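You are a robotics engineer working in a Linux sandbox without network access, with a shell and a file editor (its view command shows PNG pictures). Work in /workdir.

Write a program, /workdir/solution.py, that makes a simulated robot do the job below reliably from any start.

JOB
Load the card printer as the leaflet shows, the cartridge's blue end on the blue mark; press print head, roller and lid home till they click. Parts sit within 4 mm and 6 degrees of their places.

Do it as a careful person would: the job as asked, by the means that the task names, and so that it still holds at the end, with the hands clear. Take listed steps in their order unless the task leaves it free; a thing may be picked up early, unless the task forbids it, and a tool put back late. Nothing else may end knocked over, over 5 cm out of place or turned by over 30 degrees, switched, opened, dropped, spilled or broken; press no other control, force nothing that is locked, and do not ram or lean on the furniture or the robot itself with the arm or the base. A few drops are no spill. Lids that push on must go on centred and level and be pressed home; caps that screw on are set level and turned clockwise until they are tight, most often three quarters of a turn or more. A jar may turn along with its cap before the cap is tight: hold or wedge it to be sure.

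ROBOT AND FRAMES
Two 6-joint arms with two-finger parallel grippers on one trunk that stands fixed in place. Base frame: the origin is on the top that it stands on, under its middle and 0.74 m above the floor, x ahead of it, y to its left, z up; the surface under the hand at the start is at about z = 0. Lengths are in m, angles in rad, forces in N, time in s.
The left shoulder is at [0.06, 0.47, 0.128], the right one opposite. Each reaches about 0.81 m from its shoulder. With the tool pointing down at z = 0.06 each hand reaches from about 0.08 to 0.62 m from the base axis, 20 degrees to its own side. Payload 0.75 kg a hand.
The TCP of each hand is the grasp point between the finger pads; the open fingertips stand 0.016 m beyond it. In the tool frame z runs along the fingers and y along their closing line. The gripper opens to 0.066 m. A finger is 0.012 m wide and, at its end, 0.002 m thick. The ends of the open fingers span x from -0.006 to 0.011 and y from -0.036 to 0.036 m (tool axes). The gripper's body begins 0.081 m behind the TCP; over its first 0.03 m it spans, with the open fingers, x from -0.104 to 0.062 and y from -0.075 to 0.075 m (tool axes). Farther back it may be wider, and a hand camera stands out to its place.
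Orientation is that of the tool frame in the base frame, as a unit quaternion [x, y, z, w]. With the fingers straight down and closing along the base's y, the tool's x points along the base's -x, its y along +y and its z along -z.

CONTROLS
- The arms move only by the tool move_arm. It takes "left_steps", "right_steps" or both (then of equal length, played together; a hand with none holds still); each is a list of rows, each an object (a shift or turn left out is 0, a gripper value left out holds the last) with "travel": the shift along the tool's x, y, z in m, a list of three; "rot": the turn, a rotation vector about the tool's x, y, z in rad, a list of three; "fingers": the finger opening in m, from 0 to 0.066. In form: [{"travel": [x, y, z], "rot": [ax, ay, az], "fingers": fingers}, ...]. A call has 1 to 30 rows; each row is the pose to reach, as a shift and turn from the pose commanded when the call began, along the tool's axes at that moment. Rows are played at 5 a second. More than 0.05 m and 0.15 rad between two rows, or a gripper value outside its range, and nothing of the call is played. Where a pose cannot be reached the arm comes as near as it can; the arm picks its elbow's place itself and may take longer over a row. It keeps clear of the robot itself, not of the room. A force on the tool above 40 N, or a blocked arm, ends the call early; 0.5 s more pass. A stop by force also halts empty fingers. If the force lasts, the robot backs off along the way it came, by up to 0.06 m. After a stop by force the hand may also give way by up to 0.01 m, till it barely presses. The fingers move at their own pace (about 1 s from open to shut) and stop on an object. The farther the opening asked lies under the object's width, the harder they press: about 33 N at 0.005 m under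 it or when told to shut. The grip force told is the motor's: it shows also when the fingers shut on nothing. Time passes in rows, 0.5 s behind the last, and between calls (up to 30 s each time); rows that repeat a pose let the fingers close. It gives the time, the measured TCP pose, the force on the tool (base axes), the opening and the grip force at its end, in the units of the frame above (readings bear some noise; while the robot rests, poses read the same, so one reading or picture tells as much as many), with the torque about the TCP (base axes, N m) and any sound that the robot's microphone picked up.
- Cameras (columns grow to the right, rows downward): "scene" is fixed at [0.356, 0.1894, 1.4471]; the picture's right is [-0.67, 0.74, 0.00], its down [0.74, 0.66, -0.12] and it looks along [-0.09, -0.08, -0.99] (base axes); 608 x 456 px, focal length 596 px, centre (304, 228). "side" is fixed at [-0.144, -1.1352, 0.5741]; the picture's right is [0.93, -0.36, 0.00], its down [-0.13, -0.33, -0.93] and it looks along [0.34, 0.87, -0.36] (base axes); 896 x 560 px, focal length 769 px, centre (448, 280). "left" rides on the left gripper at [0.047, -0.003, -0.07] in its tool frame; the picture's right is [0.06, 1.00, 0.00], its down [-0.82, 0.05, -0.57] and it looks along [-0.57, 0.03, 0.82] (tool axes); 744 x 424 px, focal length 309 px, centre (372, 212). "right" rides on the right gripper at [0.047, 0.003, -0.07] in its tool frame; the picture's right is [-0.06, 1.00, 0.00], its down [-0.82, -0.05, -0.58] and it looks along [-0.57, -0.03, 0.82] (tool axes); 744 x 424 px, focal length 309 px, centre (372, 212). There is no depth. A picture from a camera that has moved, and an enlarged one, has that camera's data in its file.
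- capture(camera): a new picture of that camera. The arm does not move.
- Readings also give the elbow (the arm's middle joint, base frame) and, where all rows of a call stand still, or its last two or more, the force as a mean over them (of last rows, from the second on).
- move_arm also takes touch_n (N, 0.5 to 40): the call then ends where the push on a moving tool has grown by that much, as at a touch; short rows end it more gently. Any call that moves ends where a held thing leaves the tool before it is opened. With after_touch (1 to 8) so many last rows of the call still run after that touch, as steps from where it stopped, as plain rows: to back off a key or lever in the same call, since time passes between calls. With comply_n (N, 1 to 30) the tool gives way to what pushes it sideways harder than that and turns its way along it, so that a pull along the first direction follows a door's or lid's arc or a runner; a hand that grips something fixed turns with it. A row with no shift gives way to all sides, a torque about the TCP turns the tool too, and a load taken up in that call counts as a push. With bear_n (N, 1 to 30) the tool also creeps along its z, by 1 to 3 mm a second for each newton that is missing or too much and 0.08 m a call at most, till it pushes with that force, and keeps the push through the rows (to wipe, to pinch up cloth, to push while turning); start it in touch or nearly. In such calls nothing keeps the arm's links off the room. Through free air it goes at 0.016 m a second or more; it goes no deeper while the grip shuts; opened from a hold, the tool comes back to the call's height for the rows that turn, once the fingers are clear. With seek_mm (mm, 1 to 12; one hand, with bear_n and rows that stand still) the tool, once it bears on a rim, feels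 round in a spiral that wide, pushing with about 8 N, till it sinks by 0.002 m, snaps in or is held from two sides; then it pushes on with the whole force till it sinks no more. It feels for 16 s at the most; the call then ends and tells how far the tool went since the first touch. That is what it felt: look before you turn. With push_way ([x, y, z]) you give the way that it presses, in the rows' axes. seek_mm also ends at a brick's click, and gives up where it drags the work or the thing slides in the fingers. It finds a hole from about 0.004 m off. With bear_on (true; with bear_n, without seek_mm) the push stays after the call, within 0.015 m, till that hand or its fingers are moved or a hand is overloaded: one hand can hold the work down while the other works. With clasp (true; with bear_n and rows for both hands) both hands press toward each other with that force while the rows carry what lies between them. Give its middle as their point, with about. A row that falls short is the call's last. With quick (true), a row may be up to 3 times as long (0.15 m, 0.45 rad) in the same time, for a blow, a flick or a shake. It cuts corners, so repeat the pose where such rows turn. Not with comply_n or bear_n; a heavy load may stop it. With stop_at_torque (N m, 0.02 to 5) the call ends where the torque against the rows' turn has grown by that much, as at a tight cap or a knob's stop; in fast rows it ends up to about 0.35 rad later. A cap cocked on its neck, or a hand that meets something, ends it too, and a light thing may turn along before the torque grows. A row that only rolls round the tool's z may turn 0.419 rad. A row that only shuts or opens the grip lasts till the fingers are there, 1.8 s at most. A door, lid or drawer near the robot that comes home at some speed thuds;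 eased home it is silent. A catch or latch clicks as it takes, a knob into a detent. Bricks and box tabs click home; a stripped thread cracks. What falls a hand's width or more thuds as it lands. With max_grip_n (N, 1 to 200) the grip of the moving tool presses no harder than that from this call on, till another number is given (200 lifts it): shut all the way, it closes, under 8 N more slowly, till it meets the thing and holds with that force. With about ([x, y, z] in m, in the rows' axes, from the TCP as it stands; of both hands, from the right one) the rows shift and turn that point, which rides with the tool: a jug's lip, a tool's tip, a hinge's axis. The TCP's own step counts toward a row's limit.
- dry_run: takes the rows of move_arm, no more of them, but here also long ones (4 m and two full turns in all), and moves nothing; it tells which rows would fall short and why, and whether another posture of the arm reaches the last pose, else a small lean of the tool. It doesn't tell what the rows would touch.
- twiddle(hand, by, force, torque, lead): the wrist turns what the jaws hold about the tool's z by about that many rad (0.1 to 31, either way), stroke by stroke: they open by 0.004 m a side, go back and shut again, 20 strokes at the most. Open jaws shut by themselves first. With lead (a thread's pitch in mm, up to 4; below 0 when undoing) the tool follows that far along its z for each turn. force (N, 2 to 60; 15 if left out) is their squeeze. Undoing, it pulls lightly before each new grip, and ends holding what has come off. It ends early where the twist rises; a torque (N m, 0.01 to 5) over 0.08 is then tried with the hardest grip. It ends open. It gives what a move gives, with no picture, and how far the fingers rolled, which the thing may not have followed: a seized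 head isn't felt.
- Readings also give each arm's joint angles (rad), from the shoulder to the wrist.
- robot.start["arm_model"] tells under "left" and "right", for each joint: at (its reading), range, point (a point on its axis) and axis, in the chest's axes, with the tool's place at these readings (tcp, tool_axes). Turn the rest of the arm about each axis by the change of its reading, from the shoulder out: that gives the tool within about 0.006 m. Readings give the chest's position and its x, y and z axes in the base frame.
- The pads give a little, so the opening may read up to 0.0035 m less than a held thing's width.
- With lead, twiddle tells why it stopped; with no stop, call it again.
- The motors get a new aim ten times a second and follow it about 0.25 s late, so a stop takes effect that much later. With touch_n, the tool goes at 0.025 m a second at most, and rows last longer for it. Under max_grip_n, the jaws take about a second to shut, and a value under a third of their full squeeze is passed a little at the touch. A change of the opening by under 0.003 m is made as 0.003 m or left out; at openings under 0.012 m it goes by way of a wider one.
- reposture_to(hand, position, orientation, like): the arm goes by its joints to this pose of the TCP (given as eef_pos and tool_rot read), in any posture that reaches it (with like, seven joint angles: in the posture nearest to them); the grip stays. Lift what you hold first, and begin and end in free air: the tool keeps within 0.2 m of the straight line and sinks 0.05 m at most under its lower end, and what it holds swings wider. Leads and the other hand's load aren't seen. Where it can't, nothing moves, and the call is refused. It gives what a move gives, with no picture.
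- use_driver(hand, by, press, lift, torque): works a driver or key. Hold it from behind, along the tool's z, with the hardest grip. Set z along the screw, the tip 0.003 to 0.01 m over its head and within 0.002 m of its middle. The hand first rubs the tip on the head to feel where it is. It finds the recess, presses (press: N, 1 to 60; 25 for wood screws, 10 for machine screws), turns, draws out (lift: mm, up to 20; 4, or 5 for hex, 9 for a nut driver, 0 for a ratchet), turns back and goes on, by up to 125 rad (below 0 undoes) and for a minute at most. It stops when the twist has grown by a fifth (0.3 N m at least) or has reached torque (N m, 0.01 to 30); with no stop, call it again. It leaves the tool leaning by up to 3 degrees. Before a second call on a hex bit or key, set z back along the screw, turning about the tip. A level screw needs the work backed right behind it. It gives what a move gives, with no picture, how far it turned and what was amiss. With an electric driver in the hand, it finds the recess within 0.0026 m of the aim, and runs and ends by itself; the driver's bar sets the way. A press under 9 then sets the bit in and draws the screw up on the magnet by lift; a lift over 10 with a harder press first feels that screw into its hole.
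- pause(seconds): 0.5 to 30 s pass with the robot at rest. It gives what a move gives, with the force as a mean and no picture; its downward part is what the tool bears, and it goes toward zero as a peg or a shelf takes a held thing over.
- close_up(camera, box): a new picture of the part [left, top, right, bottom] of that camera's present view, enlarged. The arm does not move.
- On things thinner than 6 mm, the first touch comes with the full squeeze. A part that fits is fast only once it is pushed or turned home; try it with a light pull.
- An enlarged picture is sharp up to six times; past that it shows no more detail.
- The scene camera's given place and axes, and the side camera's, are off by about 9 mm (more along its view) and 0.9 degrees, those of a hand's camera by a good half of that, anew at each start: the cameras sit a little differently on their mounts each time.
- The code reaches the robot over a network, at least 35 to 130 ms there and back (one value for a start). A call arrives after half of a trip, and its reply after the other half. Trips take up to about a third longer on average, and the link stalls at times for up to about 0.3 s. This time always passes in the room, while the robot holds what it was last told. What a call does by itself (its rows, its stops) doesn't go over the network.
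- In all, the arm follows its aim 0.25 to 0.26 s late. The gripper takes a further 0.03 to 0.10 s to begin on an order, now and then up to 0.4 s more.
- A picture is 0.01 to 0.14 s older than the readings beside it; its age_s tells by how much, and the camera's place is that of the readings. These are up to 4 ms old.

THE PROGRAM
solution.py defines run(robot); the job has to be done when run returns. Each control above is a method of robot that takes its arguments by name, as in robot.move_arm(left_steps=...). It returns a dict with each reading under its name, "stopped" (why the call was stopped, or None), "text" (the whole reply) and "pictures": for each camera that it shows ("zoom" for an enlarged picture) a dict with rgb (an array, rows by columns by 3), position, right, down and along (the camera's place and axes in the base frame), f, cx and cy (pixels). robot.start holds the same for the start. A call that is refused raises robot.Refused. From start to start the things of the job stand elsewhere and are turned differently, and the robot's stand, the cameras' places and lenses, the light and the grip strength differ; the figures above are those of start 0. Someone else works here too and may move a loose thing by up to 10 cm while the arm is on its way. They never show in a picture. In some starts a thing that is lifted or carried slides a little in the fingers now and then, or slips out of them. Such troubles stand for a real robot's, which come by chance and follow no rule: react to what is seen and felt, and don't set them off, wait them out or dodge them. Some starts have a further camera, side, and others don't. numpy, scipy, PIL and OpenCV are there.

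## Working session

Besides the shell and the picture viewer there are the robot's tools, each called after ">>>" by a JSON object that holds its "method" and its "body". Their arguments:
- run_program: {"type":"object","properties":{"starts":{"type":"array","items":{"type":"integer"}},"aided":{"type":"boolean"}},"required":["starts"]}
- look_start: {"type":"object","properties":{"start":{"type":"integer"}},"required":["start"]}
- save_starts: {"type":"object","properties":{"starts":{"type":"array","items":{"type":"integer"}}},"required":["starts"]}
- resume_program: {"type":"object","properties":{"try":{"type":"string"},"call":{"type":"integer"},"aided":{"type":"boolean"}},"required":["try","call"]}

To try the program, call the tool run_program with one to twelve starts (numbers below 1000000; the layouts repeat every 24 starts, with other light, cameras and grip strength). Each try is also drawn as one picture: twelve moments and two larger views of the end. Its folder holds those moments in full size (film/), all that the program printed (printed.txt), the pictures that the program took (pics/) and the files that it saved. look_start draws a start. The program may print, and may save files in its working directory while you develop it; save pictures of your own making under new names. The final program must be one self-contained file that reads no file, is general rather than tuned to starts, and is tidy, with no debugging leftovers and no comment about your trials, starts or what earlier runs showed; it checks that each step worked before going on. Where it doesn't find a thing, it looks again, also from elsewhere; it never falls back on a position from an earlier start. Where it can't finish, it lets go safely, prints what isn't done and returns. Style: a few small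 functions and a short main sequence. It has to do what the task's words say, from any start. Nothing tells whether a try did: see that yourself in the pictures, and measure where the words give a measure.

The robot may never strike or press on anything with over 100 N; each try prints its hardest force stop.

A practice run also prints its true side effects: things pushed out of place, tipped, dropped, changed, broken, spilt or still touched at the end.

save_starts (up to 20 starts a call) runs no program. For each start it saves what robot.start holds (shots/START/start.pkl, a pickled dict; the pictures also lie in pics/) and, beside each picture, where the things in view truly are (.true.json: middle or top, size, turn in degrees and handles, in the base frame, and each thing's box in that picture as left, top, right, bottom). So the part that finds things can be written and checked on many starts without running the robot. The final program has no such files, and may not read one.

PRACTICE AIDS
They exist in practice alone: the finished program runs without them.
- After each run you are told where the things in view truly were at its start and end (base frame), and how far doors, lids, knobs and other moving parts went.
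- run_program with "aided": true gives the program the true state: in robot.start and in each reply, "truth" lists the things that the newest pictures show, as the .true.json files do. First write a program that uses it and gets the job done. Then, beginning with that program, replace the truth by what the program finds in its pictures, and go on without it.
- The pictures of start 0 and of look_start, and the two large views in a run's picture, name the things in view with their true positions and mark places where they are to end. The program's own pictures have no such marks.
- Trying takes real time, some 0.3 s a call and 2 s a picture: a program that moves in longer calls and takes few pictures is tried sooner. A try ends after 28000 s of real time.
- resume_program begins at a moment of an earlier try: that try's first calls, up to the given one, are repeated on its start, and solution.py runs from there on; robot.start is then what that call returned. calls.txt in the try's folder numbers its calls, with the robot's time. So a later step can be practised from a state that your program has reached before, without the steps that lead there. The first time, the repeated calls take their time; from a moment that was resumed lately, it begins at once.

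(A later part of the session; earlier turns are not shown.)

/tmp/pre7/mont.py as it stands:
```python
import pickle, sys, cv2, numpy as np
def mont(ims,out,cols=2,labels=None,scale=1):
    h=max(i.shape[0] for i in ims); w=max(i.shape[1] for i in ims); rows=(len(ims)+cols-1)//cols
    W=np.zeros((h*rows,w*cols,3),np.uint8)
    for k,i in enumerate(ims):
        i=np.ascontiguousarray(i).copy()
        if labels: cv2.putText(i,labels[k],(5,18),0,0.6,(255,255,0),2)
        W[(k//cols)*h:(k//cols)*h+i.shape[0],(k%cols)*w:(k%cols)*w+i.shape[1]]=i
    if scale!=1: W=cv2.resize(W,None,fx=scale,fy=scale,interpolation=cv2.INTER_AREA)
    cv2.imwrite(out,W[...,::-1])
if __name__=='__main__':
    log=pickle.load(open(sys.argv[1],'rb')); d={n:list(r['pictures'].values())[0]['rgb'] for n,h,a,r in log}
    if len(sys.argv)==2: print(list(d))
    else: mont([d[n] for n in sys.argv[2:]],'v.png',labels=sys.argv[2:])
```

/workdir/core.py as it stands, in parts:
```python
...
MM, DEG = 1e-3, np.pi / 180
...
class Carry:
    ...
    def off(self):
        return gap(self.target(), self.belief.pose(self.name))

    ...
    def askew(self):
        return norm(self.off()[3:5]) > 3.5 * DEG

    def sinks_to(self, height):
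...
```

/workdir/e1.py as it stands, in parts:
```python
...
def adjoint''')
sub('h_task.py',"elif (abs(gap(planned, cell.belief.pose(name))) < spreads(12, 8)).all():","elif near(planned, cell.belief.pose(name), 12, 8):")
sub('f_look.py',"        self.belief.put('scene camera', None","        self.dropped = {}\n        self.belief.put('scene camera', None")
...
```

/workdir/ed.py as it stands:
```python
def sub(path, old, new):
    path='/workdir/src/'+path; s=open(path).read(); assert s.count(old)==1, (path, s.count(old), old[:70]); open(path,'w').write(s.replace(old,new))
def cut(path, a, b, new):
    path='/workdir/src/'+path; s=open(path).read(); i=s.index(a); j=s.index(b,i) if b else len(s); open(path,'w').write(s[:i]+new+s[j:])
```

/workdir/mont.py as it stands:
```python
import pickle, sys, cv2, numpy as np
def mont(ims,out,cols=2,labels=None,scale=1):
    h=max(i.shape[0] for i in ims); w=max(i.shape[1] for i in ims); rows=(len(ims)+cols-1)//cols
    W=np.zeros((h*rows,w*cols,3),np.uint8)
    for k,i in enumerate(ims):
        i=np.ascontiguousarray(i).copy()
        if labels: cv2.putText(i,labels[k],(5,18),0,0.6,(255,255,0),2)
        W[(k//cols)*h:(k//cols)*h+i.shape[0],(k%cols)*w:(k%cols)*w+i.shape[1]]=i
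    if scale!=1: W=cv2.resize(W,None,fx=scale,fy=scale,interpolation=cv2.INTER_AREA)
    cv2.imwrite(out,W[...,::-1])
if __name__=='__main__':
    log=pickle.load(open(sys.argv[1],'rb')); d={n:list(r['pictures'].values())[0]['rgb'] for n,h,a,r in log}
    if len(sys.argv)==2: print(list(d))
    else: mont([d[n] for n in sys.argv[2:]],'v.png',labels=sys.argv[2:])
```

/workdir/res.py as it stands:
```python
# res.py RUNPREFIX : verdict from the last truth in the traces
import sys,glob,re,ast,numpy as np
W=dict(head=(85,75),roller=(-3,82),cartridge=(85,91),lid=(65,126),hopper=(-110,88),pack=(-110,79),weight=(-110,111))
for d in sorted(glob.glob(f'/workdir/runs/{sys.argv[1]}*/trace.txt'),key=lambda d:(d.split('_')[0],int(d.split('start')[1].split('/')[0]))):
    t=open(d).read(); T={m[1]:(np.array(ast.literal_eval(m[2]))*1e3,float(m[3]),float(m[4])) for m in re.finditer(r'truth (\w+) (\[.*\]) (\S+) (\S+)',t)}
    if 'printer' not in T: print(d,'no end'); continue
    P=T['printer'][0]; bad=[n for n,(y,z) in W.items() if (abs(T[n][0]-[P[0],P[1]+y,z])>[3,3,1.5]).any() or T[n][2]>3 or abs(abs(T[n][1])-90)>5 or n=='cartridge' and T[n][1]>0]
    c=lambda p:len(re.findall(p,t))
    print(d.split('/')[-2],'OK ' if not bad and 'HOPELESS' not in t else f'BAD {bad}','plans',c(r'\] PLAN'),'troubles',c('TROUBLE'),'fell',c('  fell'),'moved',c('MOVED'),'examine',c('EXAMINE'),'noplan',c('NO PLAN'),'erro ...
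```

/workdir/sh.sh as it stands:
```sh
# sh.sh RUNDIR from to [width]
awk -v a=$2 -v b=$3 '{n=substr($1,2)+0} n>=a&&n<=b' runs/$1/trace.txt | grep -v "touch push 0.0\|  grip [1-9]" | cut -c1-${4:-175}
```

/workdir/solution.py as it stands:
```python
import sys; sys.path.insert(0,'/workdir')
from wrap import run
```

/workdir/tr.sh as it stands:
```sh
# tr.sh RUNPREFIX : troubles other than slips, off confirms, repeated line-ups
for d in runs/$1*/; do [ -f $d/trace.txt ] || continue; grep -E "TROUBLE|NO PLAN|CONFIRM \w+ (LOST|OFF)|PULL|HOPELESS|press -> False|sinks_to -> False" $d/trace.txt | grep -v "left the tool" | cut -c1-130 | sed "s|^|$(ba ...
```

```bash
cd /workdir && bash sh.sh 041_start96602 285 325 | grep -v "settle\|touch" | cut -c1-200; echo; bash sh.sh 045_start768103 340 376 | grep -v "settle\|touch" | cut -c1-200; echo; bash sh.sh 045_start302307 385 412 | cut -c1-160
```

```text
[288]  look74 right H:hop58/1 pri63/3  inhand (0.3 0.1 2.3 -0.3 0.2 -0.1) off (-1.5 0.4 15.1 -0.1 0.2 0.5) true (0 0 13) 90 1 ERR (-6 -2 -1) tilt 1/0
[290]  look75 right H:hop57/1 pri61/0  inhand (0.3 0.1 2.2 -0.3 0.2 -0.0) off (0.2 0.1 15.9 0.1 0.1 -0.0) true (2 0 13) 90 1 ERR (-5 -2 -2) tilt 1/0
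[290]   line_up -> None off (0.2 0.1 15.9 0.1 0.1 -0.0)
[292]  look76 right H:hop51/12  inhand (-0.1 -0.4 0.2 1.6 0.0 -0.2) off (-1.3 -1.1 5.3 1.7 0.4 -0.1) true (1 -2 2) 90 4 ERR (-5 -2 -3) tilt 4/2
[294]  look77 right H:hop46/4  inhand (-0.3 -0.2 -3.1 1.0 0.1 -0.1) off (-1.0 -2.5 6.6 -0.5 -0.3 -0.2) true (1 -2 2) 90 4 ERR (-5 -1 -4) tilt 4/1
[296]  look78 right H:hop48/5  inhand (-0.4 -0.3 -2.4 0.9 0.6 0.0) off (-0.8 -2.0 6.0 0.2 -0.5 -0.1) true (1 -2 2) 90 4 ERR (-5 -2 -3) tilt 4/1
[296]   sinks_to -> False off (-0.8 -2.0 6.0 0.2 -0.5 -0.1)
[298]  look79 right H:hop57/1  inhand (0.3 0.2 1.5 -0.3 0.7 -0.1) off (-0.7 -1.9 17.1 -1.3 -0.0 -0.0) true (1 -1 15) 90 1 ERR (-5 -1 -1) tilt 1/1
[303]  look80 right H:hop57/1  inhand (0.2 0.2 1.7 -0.5 0.6 -0.0) off (-0.2 -0.3 15.2 0.1 -0.1 -0.1) true (1 0 12) 90 0 ERR (-6 -1 -2) tilt 0/0
[303]   line_up -> None off (-0.2 -0.3 15.2 0.1 -0.1 -0.1)
[305]  look81 right H:hop51/10  inhand (-0.3 -0.3 -0.0 1.5 0.4 -0.2) off (-1.2 -0.9 5.4 1.8 0.5 -0.1) true (1 -2 2) 90 4 ERR (-5 -2 -3) tilt 4/2
[307]  look82 right H:hop46/6  inhand (-0.5 -0.3 -3.2 1.2 0.7 -0.2) off (-0.8 -2.6 6.0 -0.4 -0.3 -0.3) true (1 -2 2) 90 4 ERR (-5 -1 -3) tilt 4/1
[309]  look83 right H:hop48/6  inhand (-0.6 -0.3 -2.5 1.1 1.1 -0.2) off (-0.8 -2.3 5.8 0.0 -0.3 -0.2) true (1 -2 2) 90 4 ERR (-5 -1 -3) tilt 4/0
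[309]   sinks_to -> False off (-0.8 -2.3 5.8 0.0 -0.3 -0.2)
[311]  look84 right H:hop57/1  inhand (0.2 0.2 1.5 -0.3 1.3 -0.2) off (-0.1 -1.5 17.0 -1.6 0.1 -0.1) true (1 -1 15) 90 2 ERR (-6 -2 -1) tilt 2/2
[313]  look85 right H:hop57/1  inhand (0.2 0.2 1.5 -0.4 1.2 -0.1) off (0.2 -0.1 16.7 -0.2 0.1 -0.2) true (2 0 14) 90 1 ERR (-5 -2 -2) tilt 1/0
[313]   line_up -> None off (0.2 -0.1 16.7 -0.2 0.1 -0.2)
[315]  look86 right H:hop51/9  inhand (-0.3 -0.3 0.0 1.5 1.0 -0.2) off (-1.0 -0.8 5.1 2.0 0.4 -0.1) true (1 -2 2) 90 4 ERR (-5 -2 -2) tilt 4/2
[317]  look87 right H:hop47/8  inhand (-0.6 -0.1 -2.8 1.5 1.1 -0.1) off (-0.8 -2.2 6.3 0.1 -0.2 -0.3) true (1 -2 2) 90 4 ERR (-5 -1 -4) tilt 4/0
[319]  look88 right H:hop47/8  inhand (-0.6 -0.1 -2.4 1.5 1.1 0.1) off (-0.7 -2.1 6.0 0.3 -0.1 -0.3) true (1 -2 2) 90 4 ERR (-5 -1 -3) tilt 4/0
[319]   sinks_to -> False off (-0.7 -2.1 6.0 0.3 -0.1 -0.3)
[321]  look89 right H:hop57/1  inhand (0.2 0.2 1.3 -0.3 1.3 -0.1) off (-0.4 -1.7 17.4 -1.4 -0.3 0.2) true (1 -1 15) 90 1 ERR (-5 -2 -2) tilt 1/1
[321] TROUBLE in insert : the hopper does not go in
[321] STATE
[321] RECOVER
[323] SET_DOWN
[324]  look90 right H:hop53/1  inhand (-0.0 0.1 2.0 -0.2 1.1 0.0) off (-0.5 -1.3 83.4 -1.5 0.0 0.4) true (1 -1 81) 90 2 ERR (-5 -2 -2) tilt 2/2

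[340]  look90 right H:pac58/1  inhand (-0.8 -0.0 -1.0 0.1 0.5 -0.0) off (1.6 0.1 68.1 0.3 -0.3 -0.1) true (0 0 69) -90 0 ERR (-1 4 0) tilt 0/0
[344]  look91 right H:pac60/1  inhand (-0.8 -0.0 -0.8 0.1 0.4 -0.1) off (0.1 -0.2 56.3 -0.3 0.0 -0.1) true (-1 0 57) -90 0 ERR (-0 5 0) tilt 0/0
[344]   line_up -> None off (0.1 -0.2 56.3 -0.3 0.0 -0.1)
[346]  look92 right H:pac58/0  inhand (-1.0 -0.0 -0.7 0.2 0.0 0.0) off (0.7 0.5 41.1 -0.6 -0.0 -0.2) true (0 1 42) -90 0 ERR (-1 5 0) tilt 0/1
[346]   sinks_to -> True off (0.7 0.5 41.1 -0.6 -0.0 -0.2)
[348]  look93 right H:pac44/1 hop56/0  inhand (-3.1 0.3 -0.7 0.1 -3.8 -0.1) off (0.4 -2.9 0.2 -4.2 -0.3 -0.1) true (0 1 1) -90 0 ERR (-0 7 0) tilt 0/4
[348]   sinks_to -> False off (0.5 -4.4 0.2 -4.2 -0.3 -0.1)
[350]  look94 right H:pac57/0  inhand (-0.8 -0.1 -1.0 0.1 0.4 -0.1) off (-1.1 4.3 61.9 4.0 0.6 0.0) true (0 3 63) -90 4 ERR (-0 4 0) tilt 4/4
[355]  look95 right H:pac59/0  inhand (-0.8 -0.0 -0.9 0.1 0.4 -0.0) off (0.4 2.1 57.6 0.1 -0.0 -0.0) true (1 2 58) -90 0 ERR (-0 4 -0) tilt 0/0
[355]   line_up -> None off (0.5 0.6 57.6 0.1 -0.0 -0.0)
[357]  look96 right H:pac60/0  inhand (-0.9 -0.0 -0.9 0.2 0.2 -0.0) off (0.7 1.5 40.6 -0.2 0.1 -0.4) true (1 2 40) -90 0 ERR (0 5 -0) tilt 0/0
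[357]   sinks_to -> True off (0.8 0.0 40.6 -0.2 0.1 -0.4)
[359]  look97 right H:pac46/1 hop57/0  inhand (-3.3 0.2 3.1 0.0 -3.8 -0.4) off (0.6 -3.2 -3.7 -4.3 0.0 -0.0) true (0 1 1) -91 0 ERR (0 8 4) tilt 0/4
[359]   sinks_to -> False off (0.7 -6.2 -3.7 -4.3 0.0 -0.0)
[361]  look98 right H:pac58/0  inhand (-0.8 -0.1 -0.9 0.1 0.4 -0.0) off (-1.3 6.3 65.5 3.3 0.2 -0.2) true (-2 6 66) -90 3 ERR (0 5 -0) tilt 3/3
[364]  look99 right H:pac56/0  inhand (-0.9 -0.0 -0.9 0.1 0.2 0.0) off (-0.7 3.5 57.1 -0.3 0.1 -0.3) true (-1 4 58) -90 0 ERR (1 5 0) tilt 0/0
[364]   line_up -> None off (-0.6 0.5 57.1 -0.3 0.1 -0.3)
[366]  look100 right H:pac43/0  inhand (1.3 -0.1 3.4 0.1 2.5 -0.1) off (-0.1 7.1 37.0 2.5 -0.2 0.3) true (-1 4 39) -90 14 ERR (-0 3 4) tilt 14/3
[366]   sinks_to -> True off (0.0 4.1 37.0 2.5 -0.2 0.3)
[368]  look101 right H:pac43/0 hop60/1  inhand (-1.0 0.2 -4.9 0.0 0.7 -0.2) off (0.4 -1.0 24.4 -1.0 -0.3 0.0) true (-1 0 22) -90 34 ERR (-1 5 -3) tilt 34/1
[370]  look102 right H:pac44/1 hop59/0  inhand (-3.8 0.3 -9.6 0.1 -1.4 -0.1) off (0.5 -1.1 24.4 -0.8 -0.5 0.1) true (0 0 22) -90 34 ERR (0 5 -3) tilt 34/1
[372]  look103 right H:pac41/0 hop60/0  inhand (-7.0 0.1 -10.4 0.0 -3.6 -0.1) off (0.3 -1.3 20.5 -0.6 -0.7 0.1) true (0 0 22) -90 34 ERR (1 6 1) tilt 34/1
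[372]   sinks_to -> False off (0.4 -4.3 20.5 -0.6 -0.7 0.1)
[374]  look104 right H:pac31/0  inhand (-7.0 0.1 -10.4 0.0 -3.6 -0.1) off (-0.8 3.4 62.8 -0.3 0.3 0.3) true (0 5 65) -90 34 ERR (0 5 1) tilt 34/1
[374] TROUBLE in insert : the pack does not go in
[374] STATE
[374] RECOVER
[376] SET_DOWN

[386]  look101 right pri61/11 lid76/3 hop63/2 wei81/6 lea71/0 
[386] CONFIRM pack ok 0.75(0 -1 0 0 -0 -0) 0.54(-0 -0 1 -0 -0 0) 0.81(-0 -1 0 0 -0 0) 0.80(-0 -2 1 -1 -0 0) 0.63(-12 -1 -23 -1 -0 1) 0.40(-14 -11 -9 -13 2 -7) 0
[386] SEATED pack t=986.1
[386] STATE
[386] PLAN weight left 36  lean 0>0 (0.50 0.12) > (0.17 0.04) tilt 0 t=986.1
[390]  look102 left wei68/2  err (-9 -3 1) tilt 0/0
[390] PICK_UP
[393]  look103 left wei66/3 
[394]   settle (1.3 -0.2 5.4 -0.5 -0.3 0.1) 1 calls
[394] TROUBLE in pick_up : the fingers do not get round the weight
[394] STATE
[394] RECOVER
[396] STATE
[400]  look104 scene pri59/2 lid67/0 hop63/0 pac78/0 lea74/0 ?wei79d0 wei78/0 
[400] DRAW_NEAR
[404]  look105 left lea78/0 ?wei85d1 wei78/1  err (-10 -2 0) tilt 0/0
[404] PLAN weight left 36 SKEW lean 16>10 (0.50 0.12) > (0.17 0.04) tilt 0 t=1059.5
[408]  look106 left ?wei83d2 wei69/3  err (-9 -3 0) tilt 0/0
[408] PICK_UP
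[411]  look107 left wei67/1 
```

```bash
cd /workdir && export OMP_NUM_THREADS=1 && python3 - <<'E'
from ed import *
sub('h_task.py','''        return norm(self.off()[3:5]) > 3.5 * DEG
''','''        """Whether the part has tipped. All the way down, its holder hides much of it and the tilt is less sure."""
        return norm(self.off()[3:5]) > (3.5 if self.off()[2] > 2 * MM else 6) * DEG
''')
E
python3 -c "import dev"; awk 'length>120' core.py; echo '{"cap":6000,"held":1,"p":0.3,"max":1,"table":0.4,"seed":3}' > inject.json
```

```text
(no output)
```

>>> {"method": "run_program", "body": {"starts": [208412,661795,605989,185656,623450,664177], "aided": true}}

```text
start 208412: the program ran to its end; ended at 1210 s after 505 calls; force stops 0; side effects: prn cards was dropped, not set down; prn ribbon was dropped, not set down; picture: runs/046_start208412/film.png
truly, at the start (base frame, m): ribbon cartridge middle [0.583, 0.387, 0.031], turned -163.0 degrees; card hopper middle [0.189, 0.06, 0.028], turned 122.0 degrees; blank card pack middle [0.355, 0.48, 0.015], turned 40.0 degrees; card weight middle [0.158, 0.234, 0.017], turned 47.0 degrees; print head middle [0.489, 0.121, 0.012], turned 24.0 degrees; cleaning roller middle [0.414, 0.305, 0.01], turned -68.0 degrees; printer lid middle [0.371, -0.312, 0.028], turned -116.0 degrees; card printer middle [0.355, 0.035, 0.053], turned -90.0 degrees; card printer leaflet middle [0.634, 0.04, 0.133], turned -90.0 degrees
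truly, at the end (base frame, m): ribbon cartridge middle [0.355, 0.12, 0.091], turned -90.0 degrees; card hopper middle [0.356, -0.075, 0.088], turned 90.0 degrees; blank card pack middle [0.355, -0.075, 0.079], turned -90.0 degrees; card weight middle [0.354, -0.076, 0.111], turned -90.0 degrees; print head middle [0.355, 0.12, 0.075], turned -90.0 degrees; cleaning roller middle [0.355, 0.032, 0.082], turned -90.0 degrees; printer lid middle [0.355, 0.1, 0.126], turned 90.0 degrees

start 661795: the program ran to its end; ended at 966 s after 469 calls; force stops 0; side effects: none; picture: runs/046_start661795/film.png
truly, at the start (base frame, m): ribbon cartridge middle [0.406, 0.335, 0.031], turned 56.0 degrees; card hopper middle [0.151, -0.106, 0.028], turned 150.0 degrees; blank card pack middle [0.264, 0.466, 0.015], turned 101.0 degrees; card weight middle [0.13, 0.044, 0.017], turned 68.0 degrees; print head middle [0.483, 0.189, 0.012], turned 43.0 degrees; cleaning roller middle [0.127, 0.309, 0.01], turned 127.0 degrees; printer lid middle [0.363, -0.332, 0.028], turned -166.0 degrees; card printer middle [0.355, 0.035, 0.053], turned -90.0 degrees; card printer leaflet middle [0.634, 0.04, 0.133], turned -90.0 degrees
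truly, at the end (base frame, m): ribbon cartridge middle [0.355, 0.121, 0.091], turned -90.0 degrees; card hopper middle [0.355, -0.075, 0.088], turned -90.0 degrees; blank card pack middle [0.354, -0.074, 0.079], turned 90.0 degrees; card weight middle [0.355, -0.077, 0.111], turned -90.0 degrees; print head middle [0.355, 0.12, 0.075], turned -90.0 degrees; cleaning roller middle [0.355, 0.032, 0.082], turned 90.0 degrees; printer lid middle [0.355, 0.1, 0.126], turned 90.0 degrees

start 605989: the program ran to its end; ended at 1211 s after 484 calls; force stops 0; side effects: none; picture: runs/046_start605989/film.png
truly, at the start (base frame, m): ribbon cartridge middle [0.398, 0.322, 0.031], turned 139.0 degrees; card hopper middle [0.159, -0.2, 0.028], turned -43.0 degrees; blank card pack middle [0.03, 0.14, 0.015], turned -114.0 degrees; card weight middle [0.252, 0.456, 0.017], turned -97.0 degrees; print head middle [0.19, 0.02, 0.012], turned 171.0 degrees; cleaning roller middle [0.137, 0.15, 0.01], turned -12.0 degrees; printer lid middle [0.362, -0.375, 0.028], turned 109.0 degrees; card printer middle [0.305, -0.015, 0.053], turned -90.0 degrees; card printer leaflet middle [0.56, 0.006, 0.133], turned -85.0 degrees
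truly, at the end (base frame, m): ribbon cartridge middle [0.305, 0.07, 0.091], turned -90.0 degrees; card hopper middle [0.306, -0.126, 0.088], turned 90.0 degrees; blank card pack middle [0.306, -0.126, 0.079], turned -90.0 degrees; card weight middle [0.306, -0.126, 0.111], turned -90.0 degrees; print head middle [0.305, 0.07, 0.075], turned -90.0 degrees; cleaning roller middle [0.305, -0.018, 0.082], turned 89.0 degrees; printer lid middle [0.305, 0.05, 0.126], turned -90.0 degrees

start 185656: the program ran to its end; ended at 882 s after 389 calls; force stops 0; side effects: none; picture: runs/046_start185656/film.png
truly, at the start (base frame, m): ribbon cartridge middle [0.458, 0.186, 0.031], turned -178.0 degrees; card hopper middle [0.161, -0.089, 0.028], turned -54.0 degrees; blank card pack middle [0.188, 0.364, 0.015], turned -177.0 degrees; card weight middle [0.38, 0.312, 0.017], turned -61.0 degrees; print head middle [0.152, 0.065, 0.012], turned 79.0 degrees; cleaning roller middle [0.259, 0.23, 0.01], turned -83.0 degrees; printer lid middle [0.462, -0.405, 0.028], turned 36.0 degrees; card printer middle [0.355, -0.065, 0.053], turned -90.0 degrees; card printer leaflet middle [0.634, -0.06, 0.133], turned -90.0 degrees
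truly, at the end (base frame, m): ribbon cartridge middle [0.355, 0.02, 0.091], turned -90.0 degrees; card hopper middle [0.355, -0.176, 0.088], turned 90.0 degrees; blank card pack middle [0.355, -0.177, 0.079], turned -90.0 degrees; card weight middle [0.355, -0.175, 0.111], turned 91.0 degrees; print head middle [0.355, 0.02, 0.075], turned 90.0 degrees; cleaning roller middle [0.355, -0.068, 0.082], turned 90.0 degrees; printer lid middle [0.355, 0.0, 0.126], turned -90.0 degrees

start 623450: the program ran to its end; ended at 1227 s after 433 calls; force stops 0; side effects: none; picture: runs/046_start623450/film.png
truly, at the start (base frame, m): ribbon cartridge middle [0.417, 0.22, 0.031], turned 7.0 degrees; card hopper middle [0.112, -0.141, 0.028], turned -85.0 degrees; blank card pack middle [0.358, 0.446, 0.015], turned -148.0 degrees; card weight middle [0.615, 0.306, 0.017], turned -121.0 degrees; print head middle [0.31, 0.283, 0.012], turned -173.0 degrees; cleaning roller middle [0.222, 0.247, 0.01], turned 93.0 degrees; printer lid middle [0.402, -0.401, 0.028], turned 98.0 degrees; card printer middle [0.355, -0.015, 0.053], turned -90.0 degrees; card printer leaflet middle [0.612, -0.014, 0.133], turned -92.0 degrees
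truly, at the end (base frame, m): ribbon cartridge middle [0.355, 0.07, 0.091], turned -90.0 degrees; card hopper middle [0.355, -0.126, 0.088], turned 90.0 degrees; blank card pack middle [0.355, -0.127, 0.079], turned 91.0 degrees; card weight middle [0.356, -0.127, 0.111], turned 90.0 degrees; print head middle [0.355, 0.07, 0.075], turned 90.0 degrees; cleaning roller middle [0.355, -0.018, 0.082], turned 90.0 degrees; printer lid middle [0.355, 0.05, 0.126], turned -90.0 degrees

start 664177: the program ran to its end; ended at 1149 s after 477 calls; force stops 0; side effects: none; picture: runs/046_start664177/film.png
truly, at the start (base frame, m): ribbon cartridge middle [0.411, 0.225, 0.031], turned -83.0 degrees; card hopper middle [0.188, -0.2, 0.028], turned 140.0 degrees; blank card pack middle [0.167, 0.267, 0.015], turned 108.0 degrees; card weight middle [0.323, 0.387, 0.017], turned 88.0 degrees; print head middle [0.171, 0.147, 0.012], turned 83.0 degrees; cleaning roller middle [0.184, -0.05, 0.01], turned -40.0 degrees; printer lid middle [0.487, -0.389, 0.028], turned 79.0 degrees; card printer middle [0.355, -0.065, 0.053], turned -90.0 degrees; card printer leaflet middle [0.605, -0.037, 0.133], turned -87.0 degrees
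truly, at the end (base frame, m): ribbon cartridge middle [0.356, 0.019, 0.091], turned -90.0 degrees; card hopper middle [0.355, -0.176, 0.088], turned 90.0 degrees; blank card pack middle [0.355, -0.176, 0.079], turned 91.0 degrees; card weight middle [0.354, -0.175, 0.111], turned 90.0 degrees; print head middle [0.355, 0.02, 0.075], turned -90.0 degrees; cleaning roller middle [0.355, -0.068, 0.082], turned -90.0 degrees; printer lid middle [0.355, 0.0, 0.126], turned -90.0 degrees
```

```bash
cd /workdir; python3 res.py 046; bash tr.sh 046 | grep -v sinks_to; grep -H "fell" runs/046*/trace.txt | cut -c10-170
```

```text
046_start185656 OK  plans 12 troubles 0 fell 0 moved 0 examine 0 noplan 0  real 930s
046_start208412 OK  plans 17 troubles 3 fell 3 moved 2 examine 0 noplan 0  real 1261s
046_start605989 BAD ['pack'] plans 15 troubles 2 fell 2 moved 0 examine 0 noplan 0  real 1322s
046_start623450 OK  plans 14 troubles 3 fell 2 moved 1 examine 0 noplan 0  real 1677s
046_start661795 OK  plans 13 troubles 1 fell 0 moved 0 examine 0 noplan 0  real 997s
046_start664177 OK  plans 15 troubles 2 fell 2 moved 0 examine 0 noplan 0  real 1366s
046_start623450 [241] TROUBLE in pick_up : the hopper has gone
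046_start661795 [326] TROUBLE in insert : the hopper does not go in
start208412/trace.txt:[215]   fell cartridge thought (0.508 0.227 0.000) true ([0.501, 0.221, 0.031], 96.0, 0) printer (0.356 0.034)
start208412/trace.txt:[277]   fell lid thought (0.127 -0.142 0.000) true ([0.125, -0.133, 0.028], 59.0, 0) printer (0.356 0.034)
start208412/trace.txt:[397]   fell pack thought (0.255 -0.014 0.129) true ([0.174, 0.052, 0.015], 93.0, 0) printer (0.356 0.033)
start605989/trace.txt:[329]   fell pack thought (0.274 -0.079 0.129) true ([0.179, -0.038, 0.015], -113.0, 180) printer (0.304 -0.012)
start605989/trace.txt:[409]   fell weight thought (0.309 0.293 0.000) true ([0.306, 0.323, 0.017], -97.0, 0) printer (0.303 -0.013)
start623450/trace.txt:[271]   fell hopper thought (0.349 -0.115 0.071) true ([0.33, -0.131, 0.098], 51.0, 0) printer (0.354 -0.011)
start623450/trace.txt:[357]   fell pack thought (0.356 -0.121 0.063) true ([0.355, -0.127, 0.079], 91.0, 0) printer (0.353 -0.011)
start664177/trace.txt:[265]   fell hopper thought (0.203 -0.192 0.000) true ([0.169, -0.154, 0.028], 154.0, 0) printer (0.346 -0.065)
start664177/trace.txt:[410]   fell weight thought (0.348 -0.176 0.095) true ([0.34, -0.165, 0.129], 88.0, 27) printer (0.346 -0.065)
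```

```bash
cd /workdir && echo '{"cap":5000,"held":1}' > inject.json && python3 -c "import dev" ; cp core.py solution.py && wc solution.py && awk 'length>120' solution.py | wc -l && grep -n "open(\|import \|truth" solution.py | head -30; cat batches.txt
```

```text
 1883 12375 93957 solution.py
0
2:import collections
3:import contextlib
4:import functools
5:import itertools
6:import re
8:import cv2
9:import numpy as np
10:from numpy.linalg import inv, norm
11:from scipy.spatial.transform import Rotation
[426734, 532289, 139487, 491901, 525520, 26226, 647358] [14, 17, 23, 21, 16, 18, 6]
[187973, 214095, 389938, 161337, 19620, 96602, 733681] [5, 15, 10, 9, 12, 2, 1]
[768103, 281860, 882083, 298704, 706136, 802798, 302307] [7, 4, 11, 0, 8, 22, 3]
[208412, 661795, 605989, 185656, 623450, 664177, 337221] [20, 19, 13, 16, 2, 1, 21]
[3126, 426751, 934680, 480782, 33274, 333834, 297009] [6, 7, 0, 14, 10, 18, 9]
[622539, 949280, 909876, 160204, 68639, 232601, 337805] [3, 8, 12, 4, 23, 17, 5]
[696875, 408639, 17470, 962372, 519811, 468469, 609802] [11, 15, 22, 20, 19, 13, 10]
[117847, 119248, 144129, 330696, 918962, 384627, 26796] [7, 16, 9, 0, 2, 3, 12]
[948137, 582277, 587020, 980958, 715225, 202507, 926111] [17, 13, 4, 6, 1, 19, 23]
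[763239, 906128, 215900, 609694, 289949, 244838, 491267] [15, 8, 20, 22, 5, 14, 11]
```

>>> {"method": "run_program", "body": {"starts": [3126,426751,934680,480782,33274,333834,297009], "aided": false}}

```text
start 3126: the program ran to its end; ended at 932 s after 378 calls; force stops 0; side effects: none; picture: runs/047_start3126/film.png
truly, at the start (base frame, m): ribbon cartridge middle [0.406, 0.221, 0.031], turned -82.0 degrees; card hopper middle [0.16, -0.06, 0.028], turned -50.0 degrees; blank card pack middle [0.335, 0.377, 0.015], turned -159.0 degrees; card weight middle [0.267, 0.206, 0.017], turned -17.0 degrees; print head middle [0.137, 0.201, 0.012], turned -127.0 degrees; cleaning roller middle [0.177, 0.107, 0.01], turned -179.0 degrees; printer lid middle [0.33, -0.398, 0.028], turned -120.0 degrees; card printer middle [0.355, -0.065, 0.053], turned -90.0 degrees; card printer leaflet middle [0.569, -0.119, 0.133], turned -91.0 degrees
truly, at the end (base frame, m): ribbon cartridge middle [0.355, 0.019, 0.091], turned -90.0 degrees; card hopper middle [0.355, -0.176, 0.088], turned 90.0 degrees; blank card pack middle [0.355, -0.175, 0.079], turned -90.0 degrees; card weight middle [0.357, -0.174, 0.111], turned 90.0 degrees; print head middle [0.355, 0.02, 0.075], turned 90.0 degrees; cleaning roller middle [0.355, -0.068, 0.082], turned 90.0 degrees; printer lid middle [0.355, 0.0, 0.126], turned 90.0 degrees

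start 426751: the program ran to its end; ended at 928 s after 431 calls; force stops 0; side effects: none; picture: runs/047_start426751/film.png
truly, at the start (base frame, m): ribbon cartridge middle [0.338, 0.322, 0.031], turned -126.0 degrees; card hopper middle [0.179, -0.153, 0.028], turned 123.0 degrees; blank card pack middle [0.517, 0.387, 0.015], turned -23.0 degrees; card weight middle [0.107, 0.169, 0.017], turned 167.0 degrees; print head middle [0.269, 0.514, 0.012], turned -159.0 degrees; cleaning roller middle [0.155, 0.336, 0.01], turned -171.0 degrees; printer lid middle [0.417, -0.329, 0.028], turned 8.0 degrees; card printer middle [0.355, 0.035, 0.053], turned -90.0 degrees; card printer leaflet middle [0.569, 0.05, 0.133], turned -97.0 degrees
truly, at the end (base frame, m): ribbon cartridge middle [0.355, 0.119, 0.091], turned -90.0 degrees; card hopper middle [0.355, -0.076, 0.088], turned 90.0 degrees; blank card pack middle [0.355, -0.075, 0.079], turned -90.0 degrees; card weight middle [0.354, -0.076, 0.111], turned 90.0 degrees; print head middle [0.355, 0.12, 0.075], turned -90.0 degrees; cleaning roller middle [0.355, 0.032, 0.082], turned 90.0 degrees; printer lid middle [0.355, 0.1, 0.126], turned 90.0 degrees

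start 934680: the program ran to its end; ended at 1286 s after 485 calls; force stops 0; side effects: none; picture: runs/047_start934680/film.png
truly, at the start (base frame, m): ribbon cartridge middle [0.349, 0.266, 0.031], turned -5.0 degrees; card hopper middle [0.162, -0.159, 0.028], turned 96.0 degrees; blank card pack middle [0.255, 0.377, 0.015], turned -41.0 degrees; card weight middle [0.118, 0.225, 0.017], turned 6.0 degrees; print head middle [0.413, 0.098, 0.012], turned -174.0 degrees; cleaning roller middle [0.56, 0.336, 0.01], turned 46.0 degrees; printer lid middle [0.328, -0.341, 0.028], turned -93.0 degrees; card printer middle [0.305, -0.015, 0.053], turned -90.0 degrees; card printer leaflet middle [0.564, 0.009, 0.133], turned -86.0 degrees
truly, at the end (base frame, m): ribbon cartridge middle [0.305, 0.07, 0.091], turned -90.0 degrees; card hopper middle [0.305, -0.126, 0.088], turned -91.0 degrees; blank card pack middle [0.304, -0.125, 0.079], turned -91.0 degrees; card weight middle [0.304, -0.124, 0.111], turned 89.0 degrees; print head middle [0.305, 0.07, 0.075], turned -90.0 degrees; cleaning roller middle [0.305, -0.018, 0.082], turned 90.0 degrees; printer lid middle [0.305, 0.05, 0.126], turned 90.0 degrees

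start 480782: the program ran to its end; ended at 876 s after 357 calls; force stops 0; side effects: none; picture: runs/047_start480782/film.png
truly, at the start (base frame, m): ribbon cartridge middle [0.362, 0.231, 0.031], turned -17.0 degrees; card hopper middle [0.193, -0.12, 0.028], turned -27.0 degrees; blank card pack middle [0.093, 0.312, 0.015], turned -180.0 degrees; card weight middle [0.351, 0.358, 0.017], turned -139.0 degrees; print head middle [0.509, 0.302, 0.012], turned -128.0 degrees; cleaning roller middle [0.15, 0.14, 0.01], turned -166.0 degrees; printer lid middle [0.593, -0.418, 0.028], turned 116.0 degrees; card printer middle [0.355, -0.065, 0.053], turned -90.0 degrees; card printer leaflet middle [0.619, -0.027, 0.133], turned -93.0 degrees
truly, at the end (base frame, m): ribbon cartridge middle [0.355, 0.02, 0.091], turned -90.0 degrees; card hopper middle [0.355, -0.176, 0.088], turned 90.0 degrees; blank card pack middle [0.355, -0.175, 0.079], turned -90.0 degrees; card weight middle [0.354, -0.177, 0.111], turned -90.0 degrees; print head middle [0.355, 0.02, 0.075], turned 90.0 degrees; cleaning roller middle [0.355, -0.068, 0.082], turned 90.0 degrees; printer lid middle [0.355, 0.0, 0.126], turned -90.0 degrees

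start 33274: the program ran to its end; ended at 966 s after 425 calls; force stops 0; side effects: none; picture: runs/047_start33274/film.png
truly, at the start (base frame, m): ribbon cartridge middle [0.169, 0.242, 0.031], turned 6.0 degrees; card hopper middle [0.179, -0.085, 0.028], turned 5.0 degrees; blank card pack middle [0.218, 0.473, 0.015], turned 116.0 degrees; card weight middle [0.391, 0.292, 0.017], turned 180.0 degrees; print head middle [0.532, 0.316, 0.012], turned 167.0 degrees; cleaning roller middle [0.311, 0.388, 0.01], turned -93.0 degrees; printer lid middle [0.459, -0.331, 0.028], turned 166.0 degrees; card printer middle [0.355, 0.035, 0.053], turned -90.0 degrees
truly, at the end (base frame, m): ribbon cartridge middle [0.355, 0.119, 0.091], turned -90.0 degrees; card hopper middle [0.355, -0.075, 0.088], turned 90.0 degrees; blank card pack middle [0.356, -0.075, 0.079], turned 90.0 degrees; card weight middle [0.355, -0.076, 0.111], turned -91.0 degrees; print head middle [0.355, 0.12, 0.075], turned -90.0 degrees; cleaning roller middle [0.355, 0.032, 0.082], turned 90.0 degrees; printer lid middle [0.355, 0.1, 0.126], turned 90.0 degrees

start 333834: the program ran to its end; ended at 877 s after 387 calls; force stops 0; side effects: none; picture: runs/047_start333834/film.png
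truly, at the start (base frame, m): ribbon cartridge middle [0.411, 0.221, 0.031], turned -4.0 degrees; card hopper middle [0.168, -0.195, 0.028], turned -10.0 degrees; blank card pack middle [0.265, 0.414, 0.015], turned 35.0 degrees; card weight middle [0.246, 0.231, 0.017], turned -5.0 degrees; print head middle [0.176, -0.074, 0.012], turned 83.0 degrees; cleaning roller middle [0.498, 0.326, 0.01], turned -17.0 degrees; printer lid middle [0.488, -0.414, 0.028], turned 81.0 degrees; card printer middle [0.355, -0.065, 0.053], turned -90.0 degrees; card printer leaflet middle [0.601, -0.037, 0.133], turned -89.0 degrees
truly, at the end (base frame, m): ribbon cartridge middle [0.354, 0.02, 0.091], turned -90.0 degrees; card hopper middle [0.355, -0.176, 0.088], turned 90.0 degrees; blank card pack middle [0.356, -0.175, 0.079], turned 90.0 degrees; card weight middle [0.356, -0.176, 0.111], turned -90.0 degrees; print head middle [0.355, 0.02, 0.075], turned 90.0 degrees; printer lid middle [0.355, 0.0, 0.126], turned -90.0 degrees

start 297009: the program ran to its end; ended at 976 s after 383 calls; force stops 0; side effects: none; picture: runs/047_start297009/film.png
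truly, at the start (base frame, m): ribbon cartridge middle [0.404, 0.28, 0.031], turned -17.0 degrees; card hopper middle [0.185, -0.198, 0.028], turned 76.0 degrees; blank card pack middle [0.139, 0.201, 0.015], turned 75.0 degrees; card weight middle [0.402, 0.414, 0.017], turned -37.0 degrees; print head middle [0.238, 0.116, 0.012], turned -160.0 degrees; cleaning roller middle [0.147, 0.319, 0.01], turned 113.0 degrees; printer lid middle [0.428, -0.375, 0.028], turned -36.0 degrees; card printer middle [0.355, -0.015, 0.053], turned -90.0 degrees; card printer leaflet middle [0.606, 0.015, 0.133], turned -90.0 degrees
truly, at the end (base frame, m): ribbon cartridge middle [0.355, 0.07, 0.091], turned -90.0 degrees; card hopper middle [0.355, -0.126, 0.088], turned -89.0 degrees; blank card pack middle [0.354, -0.126, 0.079], turned 91.0 degrees; card weight middle [0.355, -0.124, 0.111], turned 91.0 degrees; print head middle [0.355, 0.07, 0.075], turned -90.0 degrees; cleaning roller middle [0.355, -0.018, 0.082], turned 90.0 degrees; printer lid middle [0.355, 0.05, 0.126], turned -90.0 degrees
```

```bash
cd /workdir && for d in runs/047_*; do echo "== $d"; cat $d/printed.txt; ls $d/pics | grep -c png; ls $d/pics | grep "scene.*png" | tr '\n' ' '; echo; done
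```

```text
== runs/047_start297009
126
000_scene.png 001_scene.png 007_scene.png 037_scene.png 
== runs/047_start3126
121
000_scene.png 001_scene.png 007_scene.png 036_scene.png 037_scene.png 
== runs/047_start33274
134
000_scene.png 001_scene.png 007_scene.png 039_scene.png 040_scene.png 
== runs/047_start333834
126
000_scene.png 001_scene.png 007_scene.png 037_scene.png 038_scene.png 
== runs/047_start426751
140
000_scene.png 001_scene.png 007_scene.png 038_scene.png 039_scene.png 268_scene.png 
== runs/047_start480782
120
000_scene.png 001_scene.png 007_scene.png 036_scene.png 037_scene.png 
== runs/047_start934680
151
000_scene.png 001_scene.png 007_scene.png 036_scene.png 037_scene.png 115_scene.png 402_scene.png 426_scene.png 
```

View /workdir/runs/047_start333834/film.png

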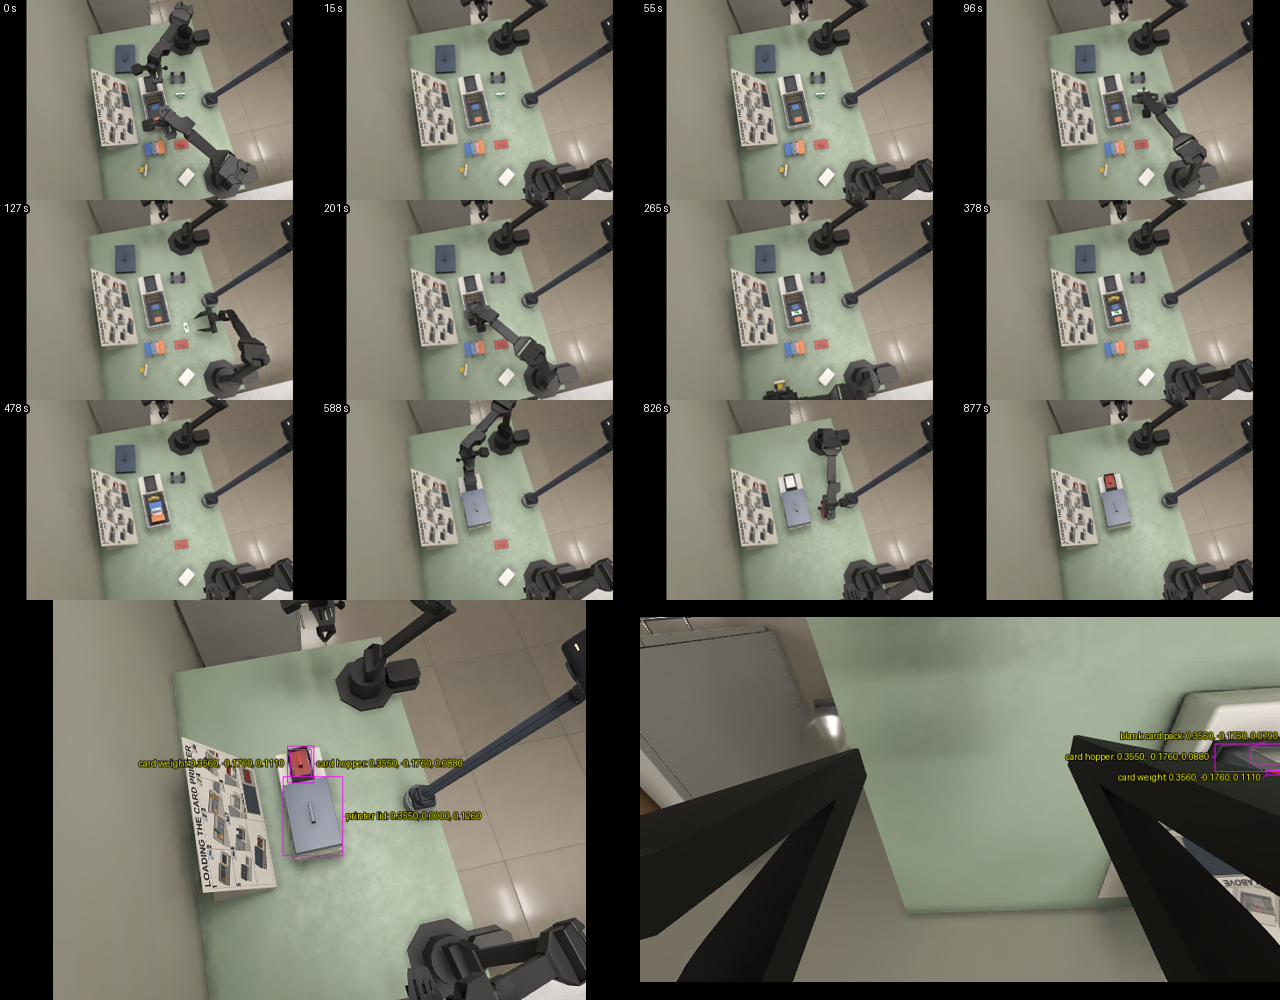

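View /workdir/runs/047_start934680/film.png

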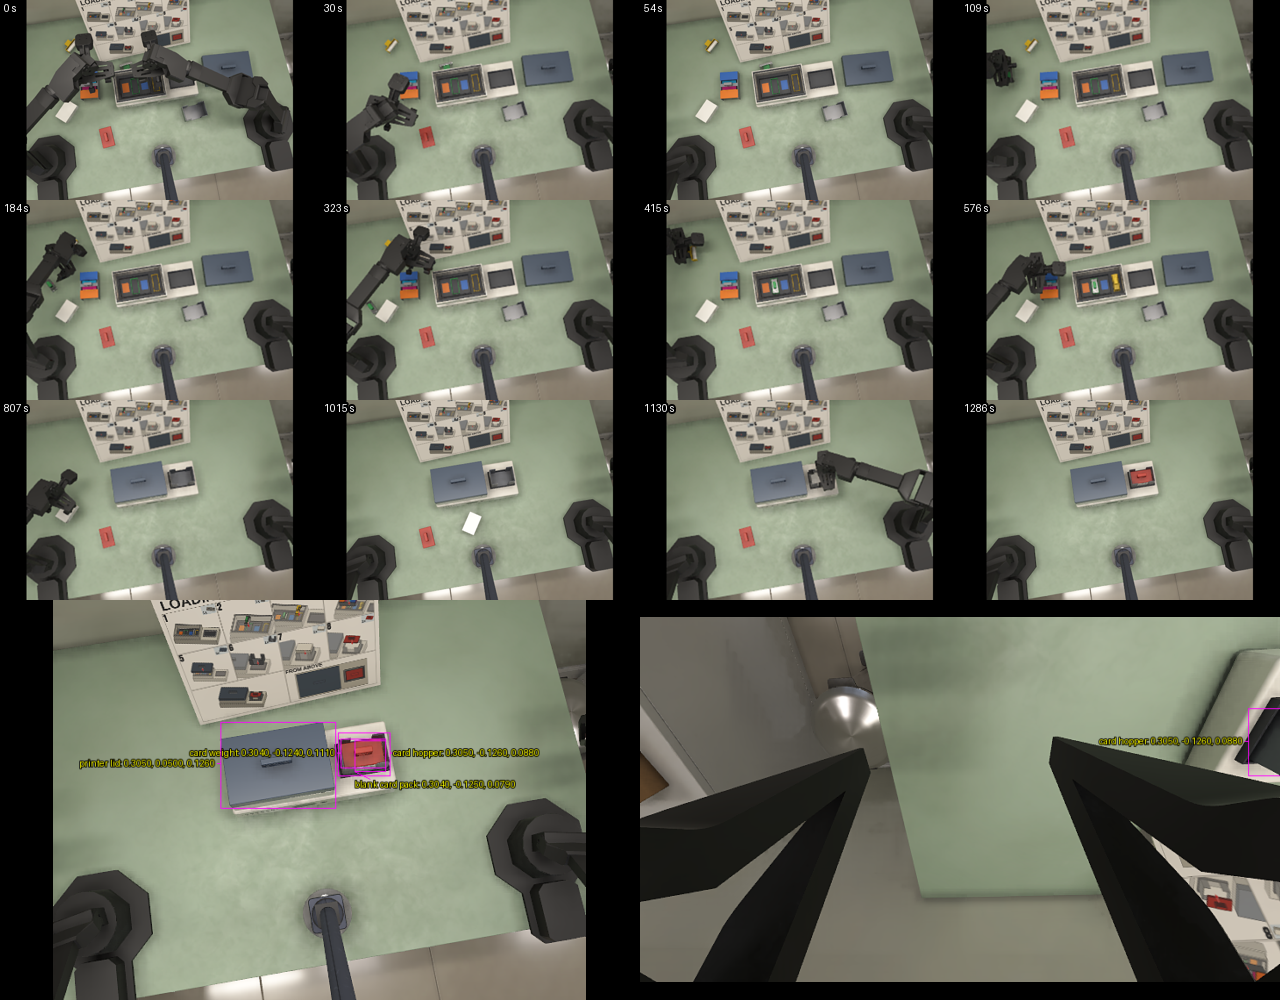

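```bash
cd /workdir && head -5 runs/047_start934680/calls.txt; for d in runs/047_*; do echo "== $d"; grep -i -c "click" $d/calls.txt; grep -i "left the\|leaves\|slip\|thud\|slid" $d/calls.txt | cut -c1-200; done; ls runs/047_start934680; cat tr.sh; cat mp.py
```

```text
1 0.1 s capture
2 0.2 s capture
3 0.6 s capture
4 4.7 s move_arm
5 10.9 s move_arm
== runs/047_start297009
0
== runs/047_start3126
0
== runs/047_start33274
0
== runs/047_start333834
0
== runs/047_start426751
0
== runs/047_start480782
0
== runs/047_start934680
0
calls.txt
film
film.png
pics
printed.txt
solution.py
# tr.sh RUNPREFIX : troubles other than slips, off confirms, repeated line-ups
for d in runs/$1*/; do [ -f $d/trace.txt ] || continue; grep -E "TROUBLE|NO PLAN|CONFIRM \w+ (LOST|OFF)|PULL|HOPELESS|press -> False|sinks_to -> False" $d/trace.txt | grep -v "left the tool" | cut -c1-130 | sed "s|^|$(basename $d) |"; done
import sys,cv2,glob
from mont import mont
d=sys.argv[1]; opts=dict(a.split('=') for a in sys.argv[2:] if '=' in a); ns=[a for a in sys.argv[2:] if '=' not in a]
fs=[glob.glob(f'{d}/pics/{int(n):03d}_*.png')[0] for n in ns]
mont([(255*(cv2.imread(f)[...,::-1]/255.)**.7).astype('uint8') for f in fs],'v.png',int(opts.get('c',3)),[f.split('/')[-1][:-4] for f in fs],float(opts.get('s',.6)))
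```

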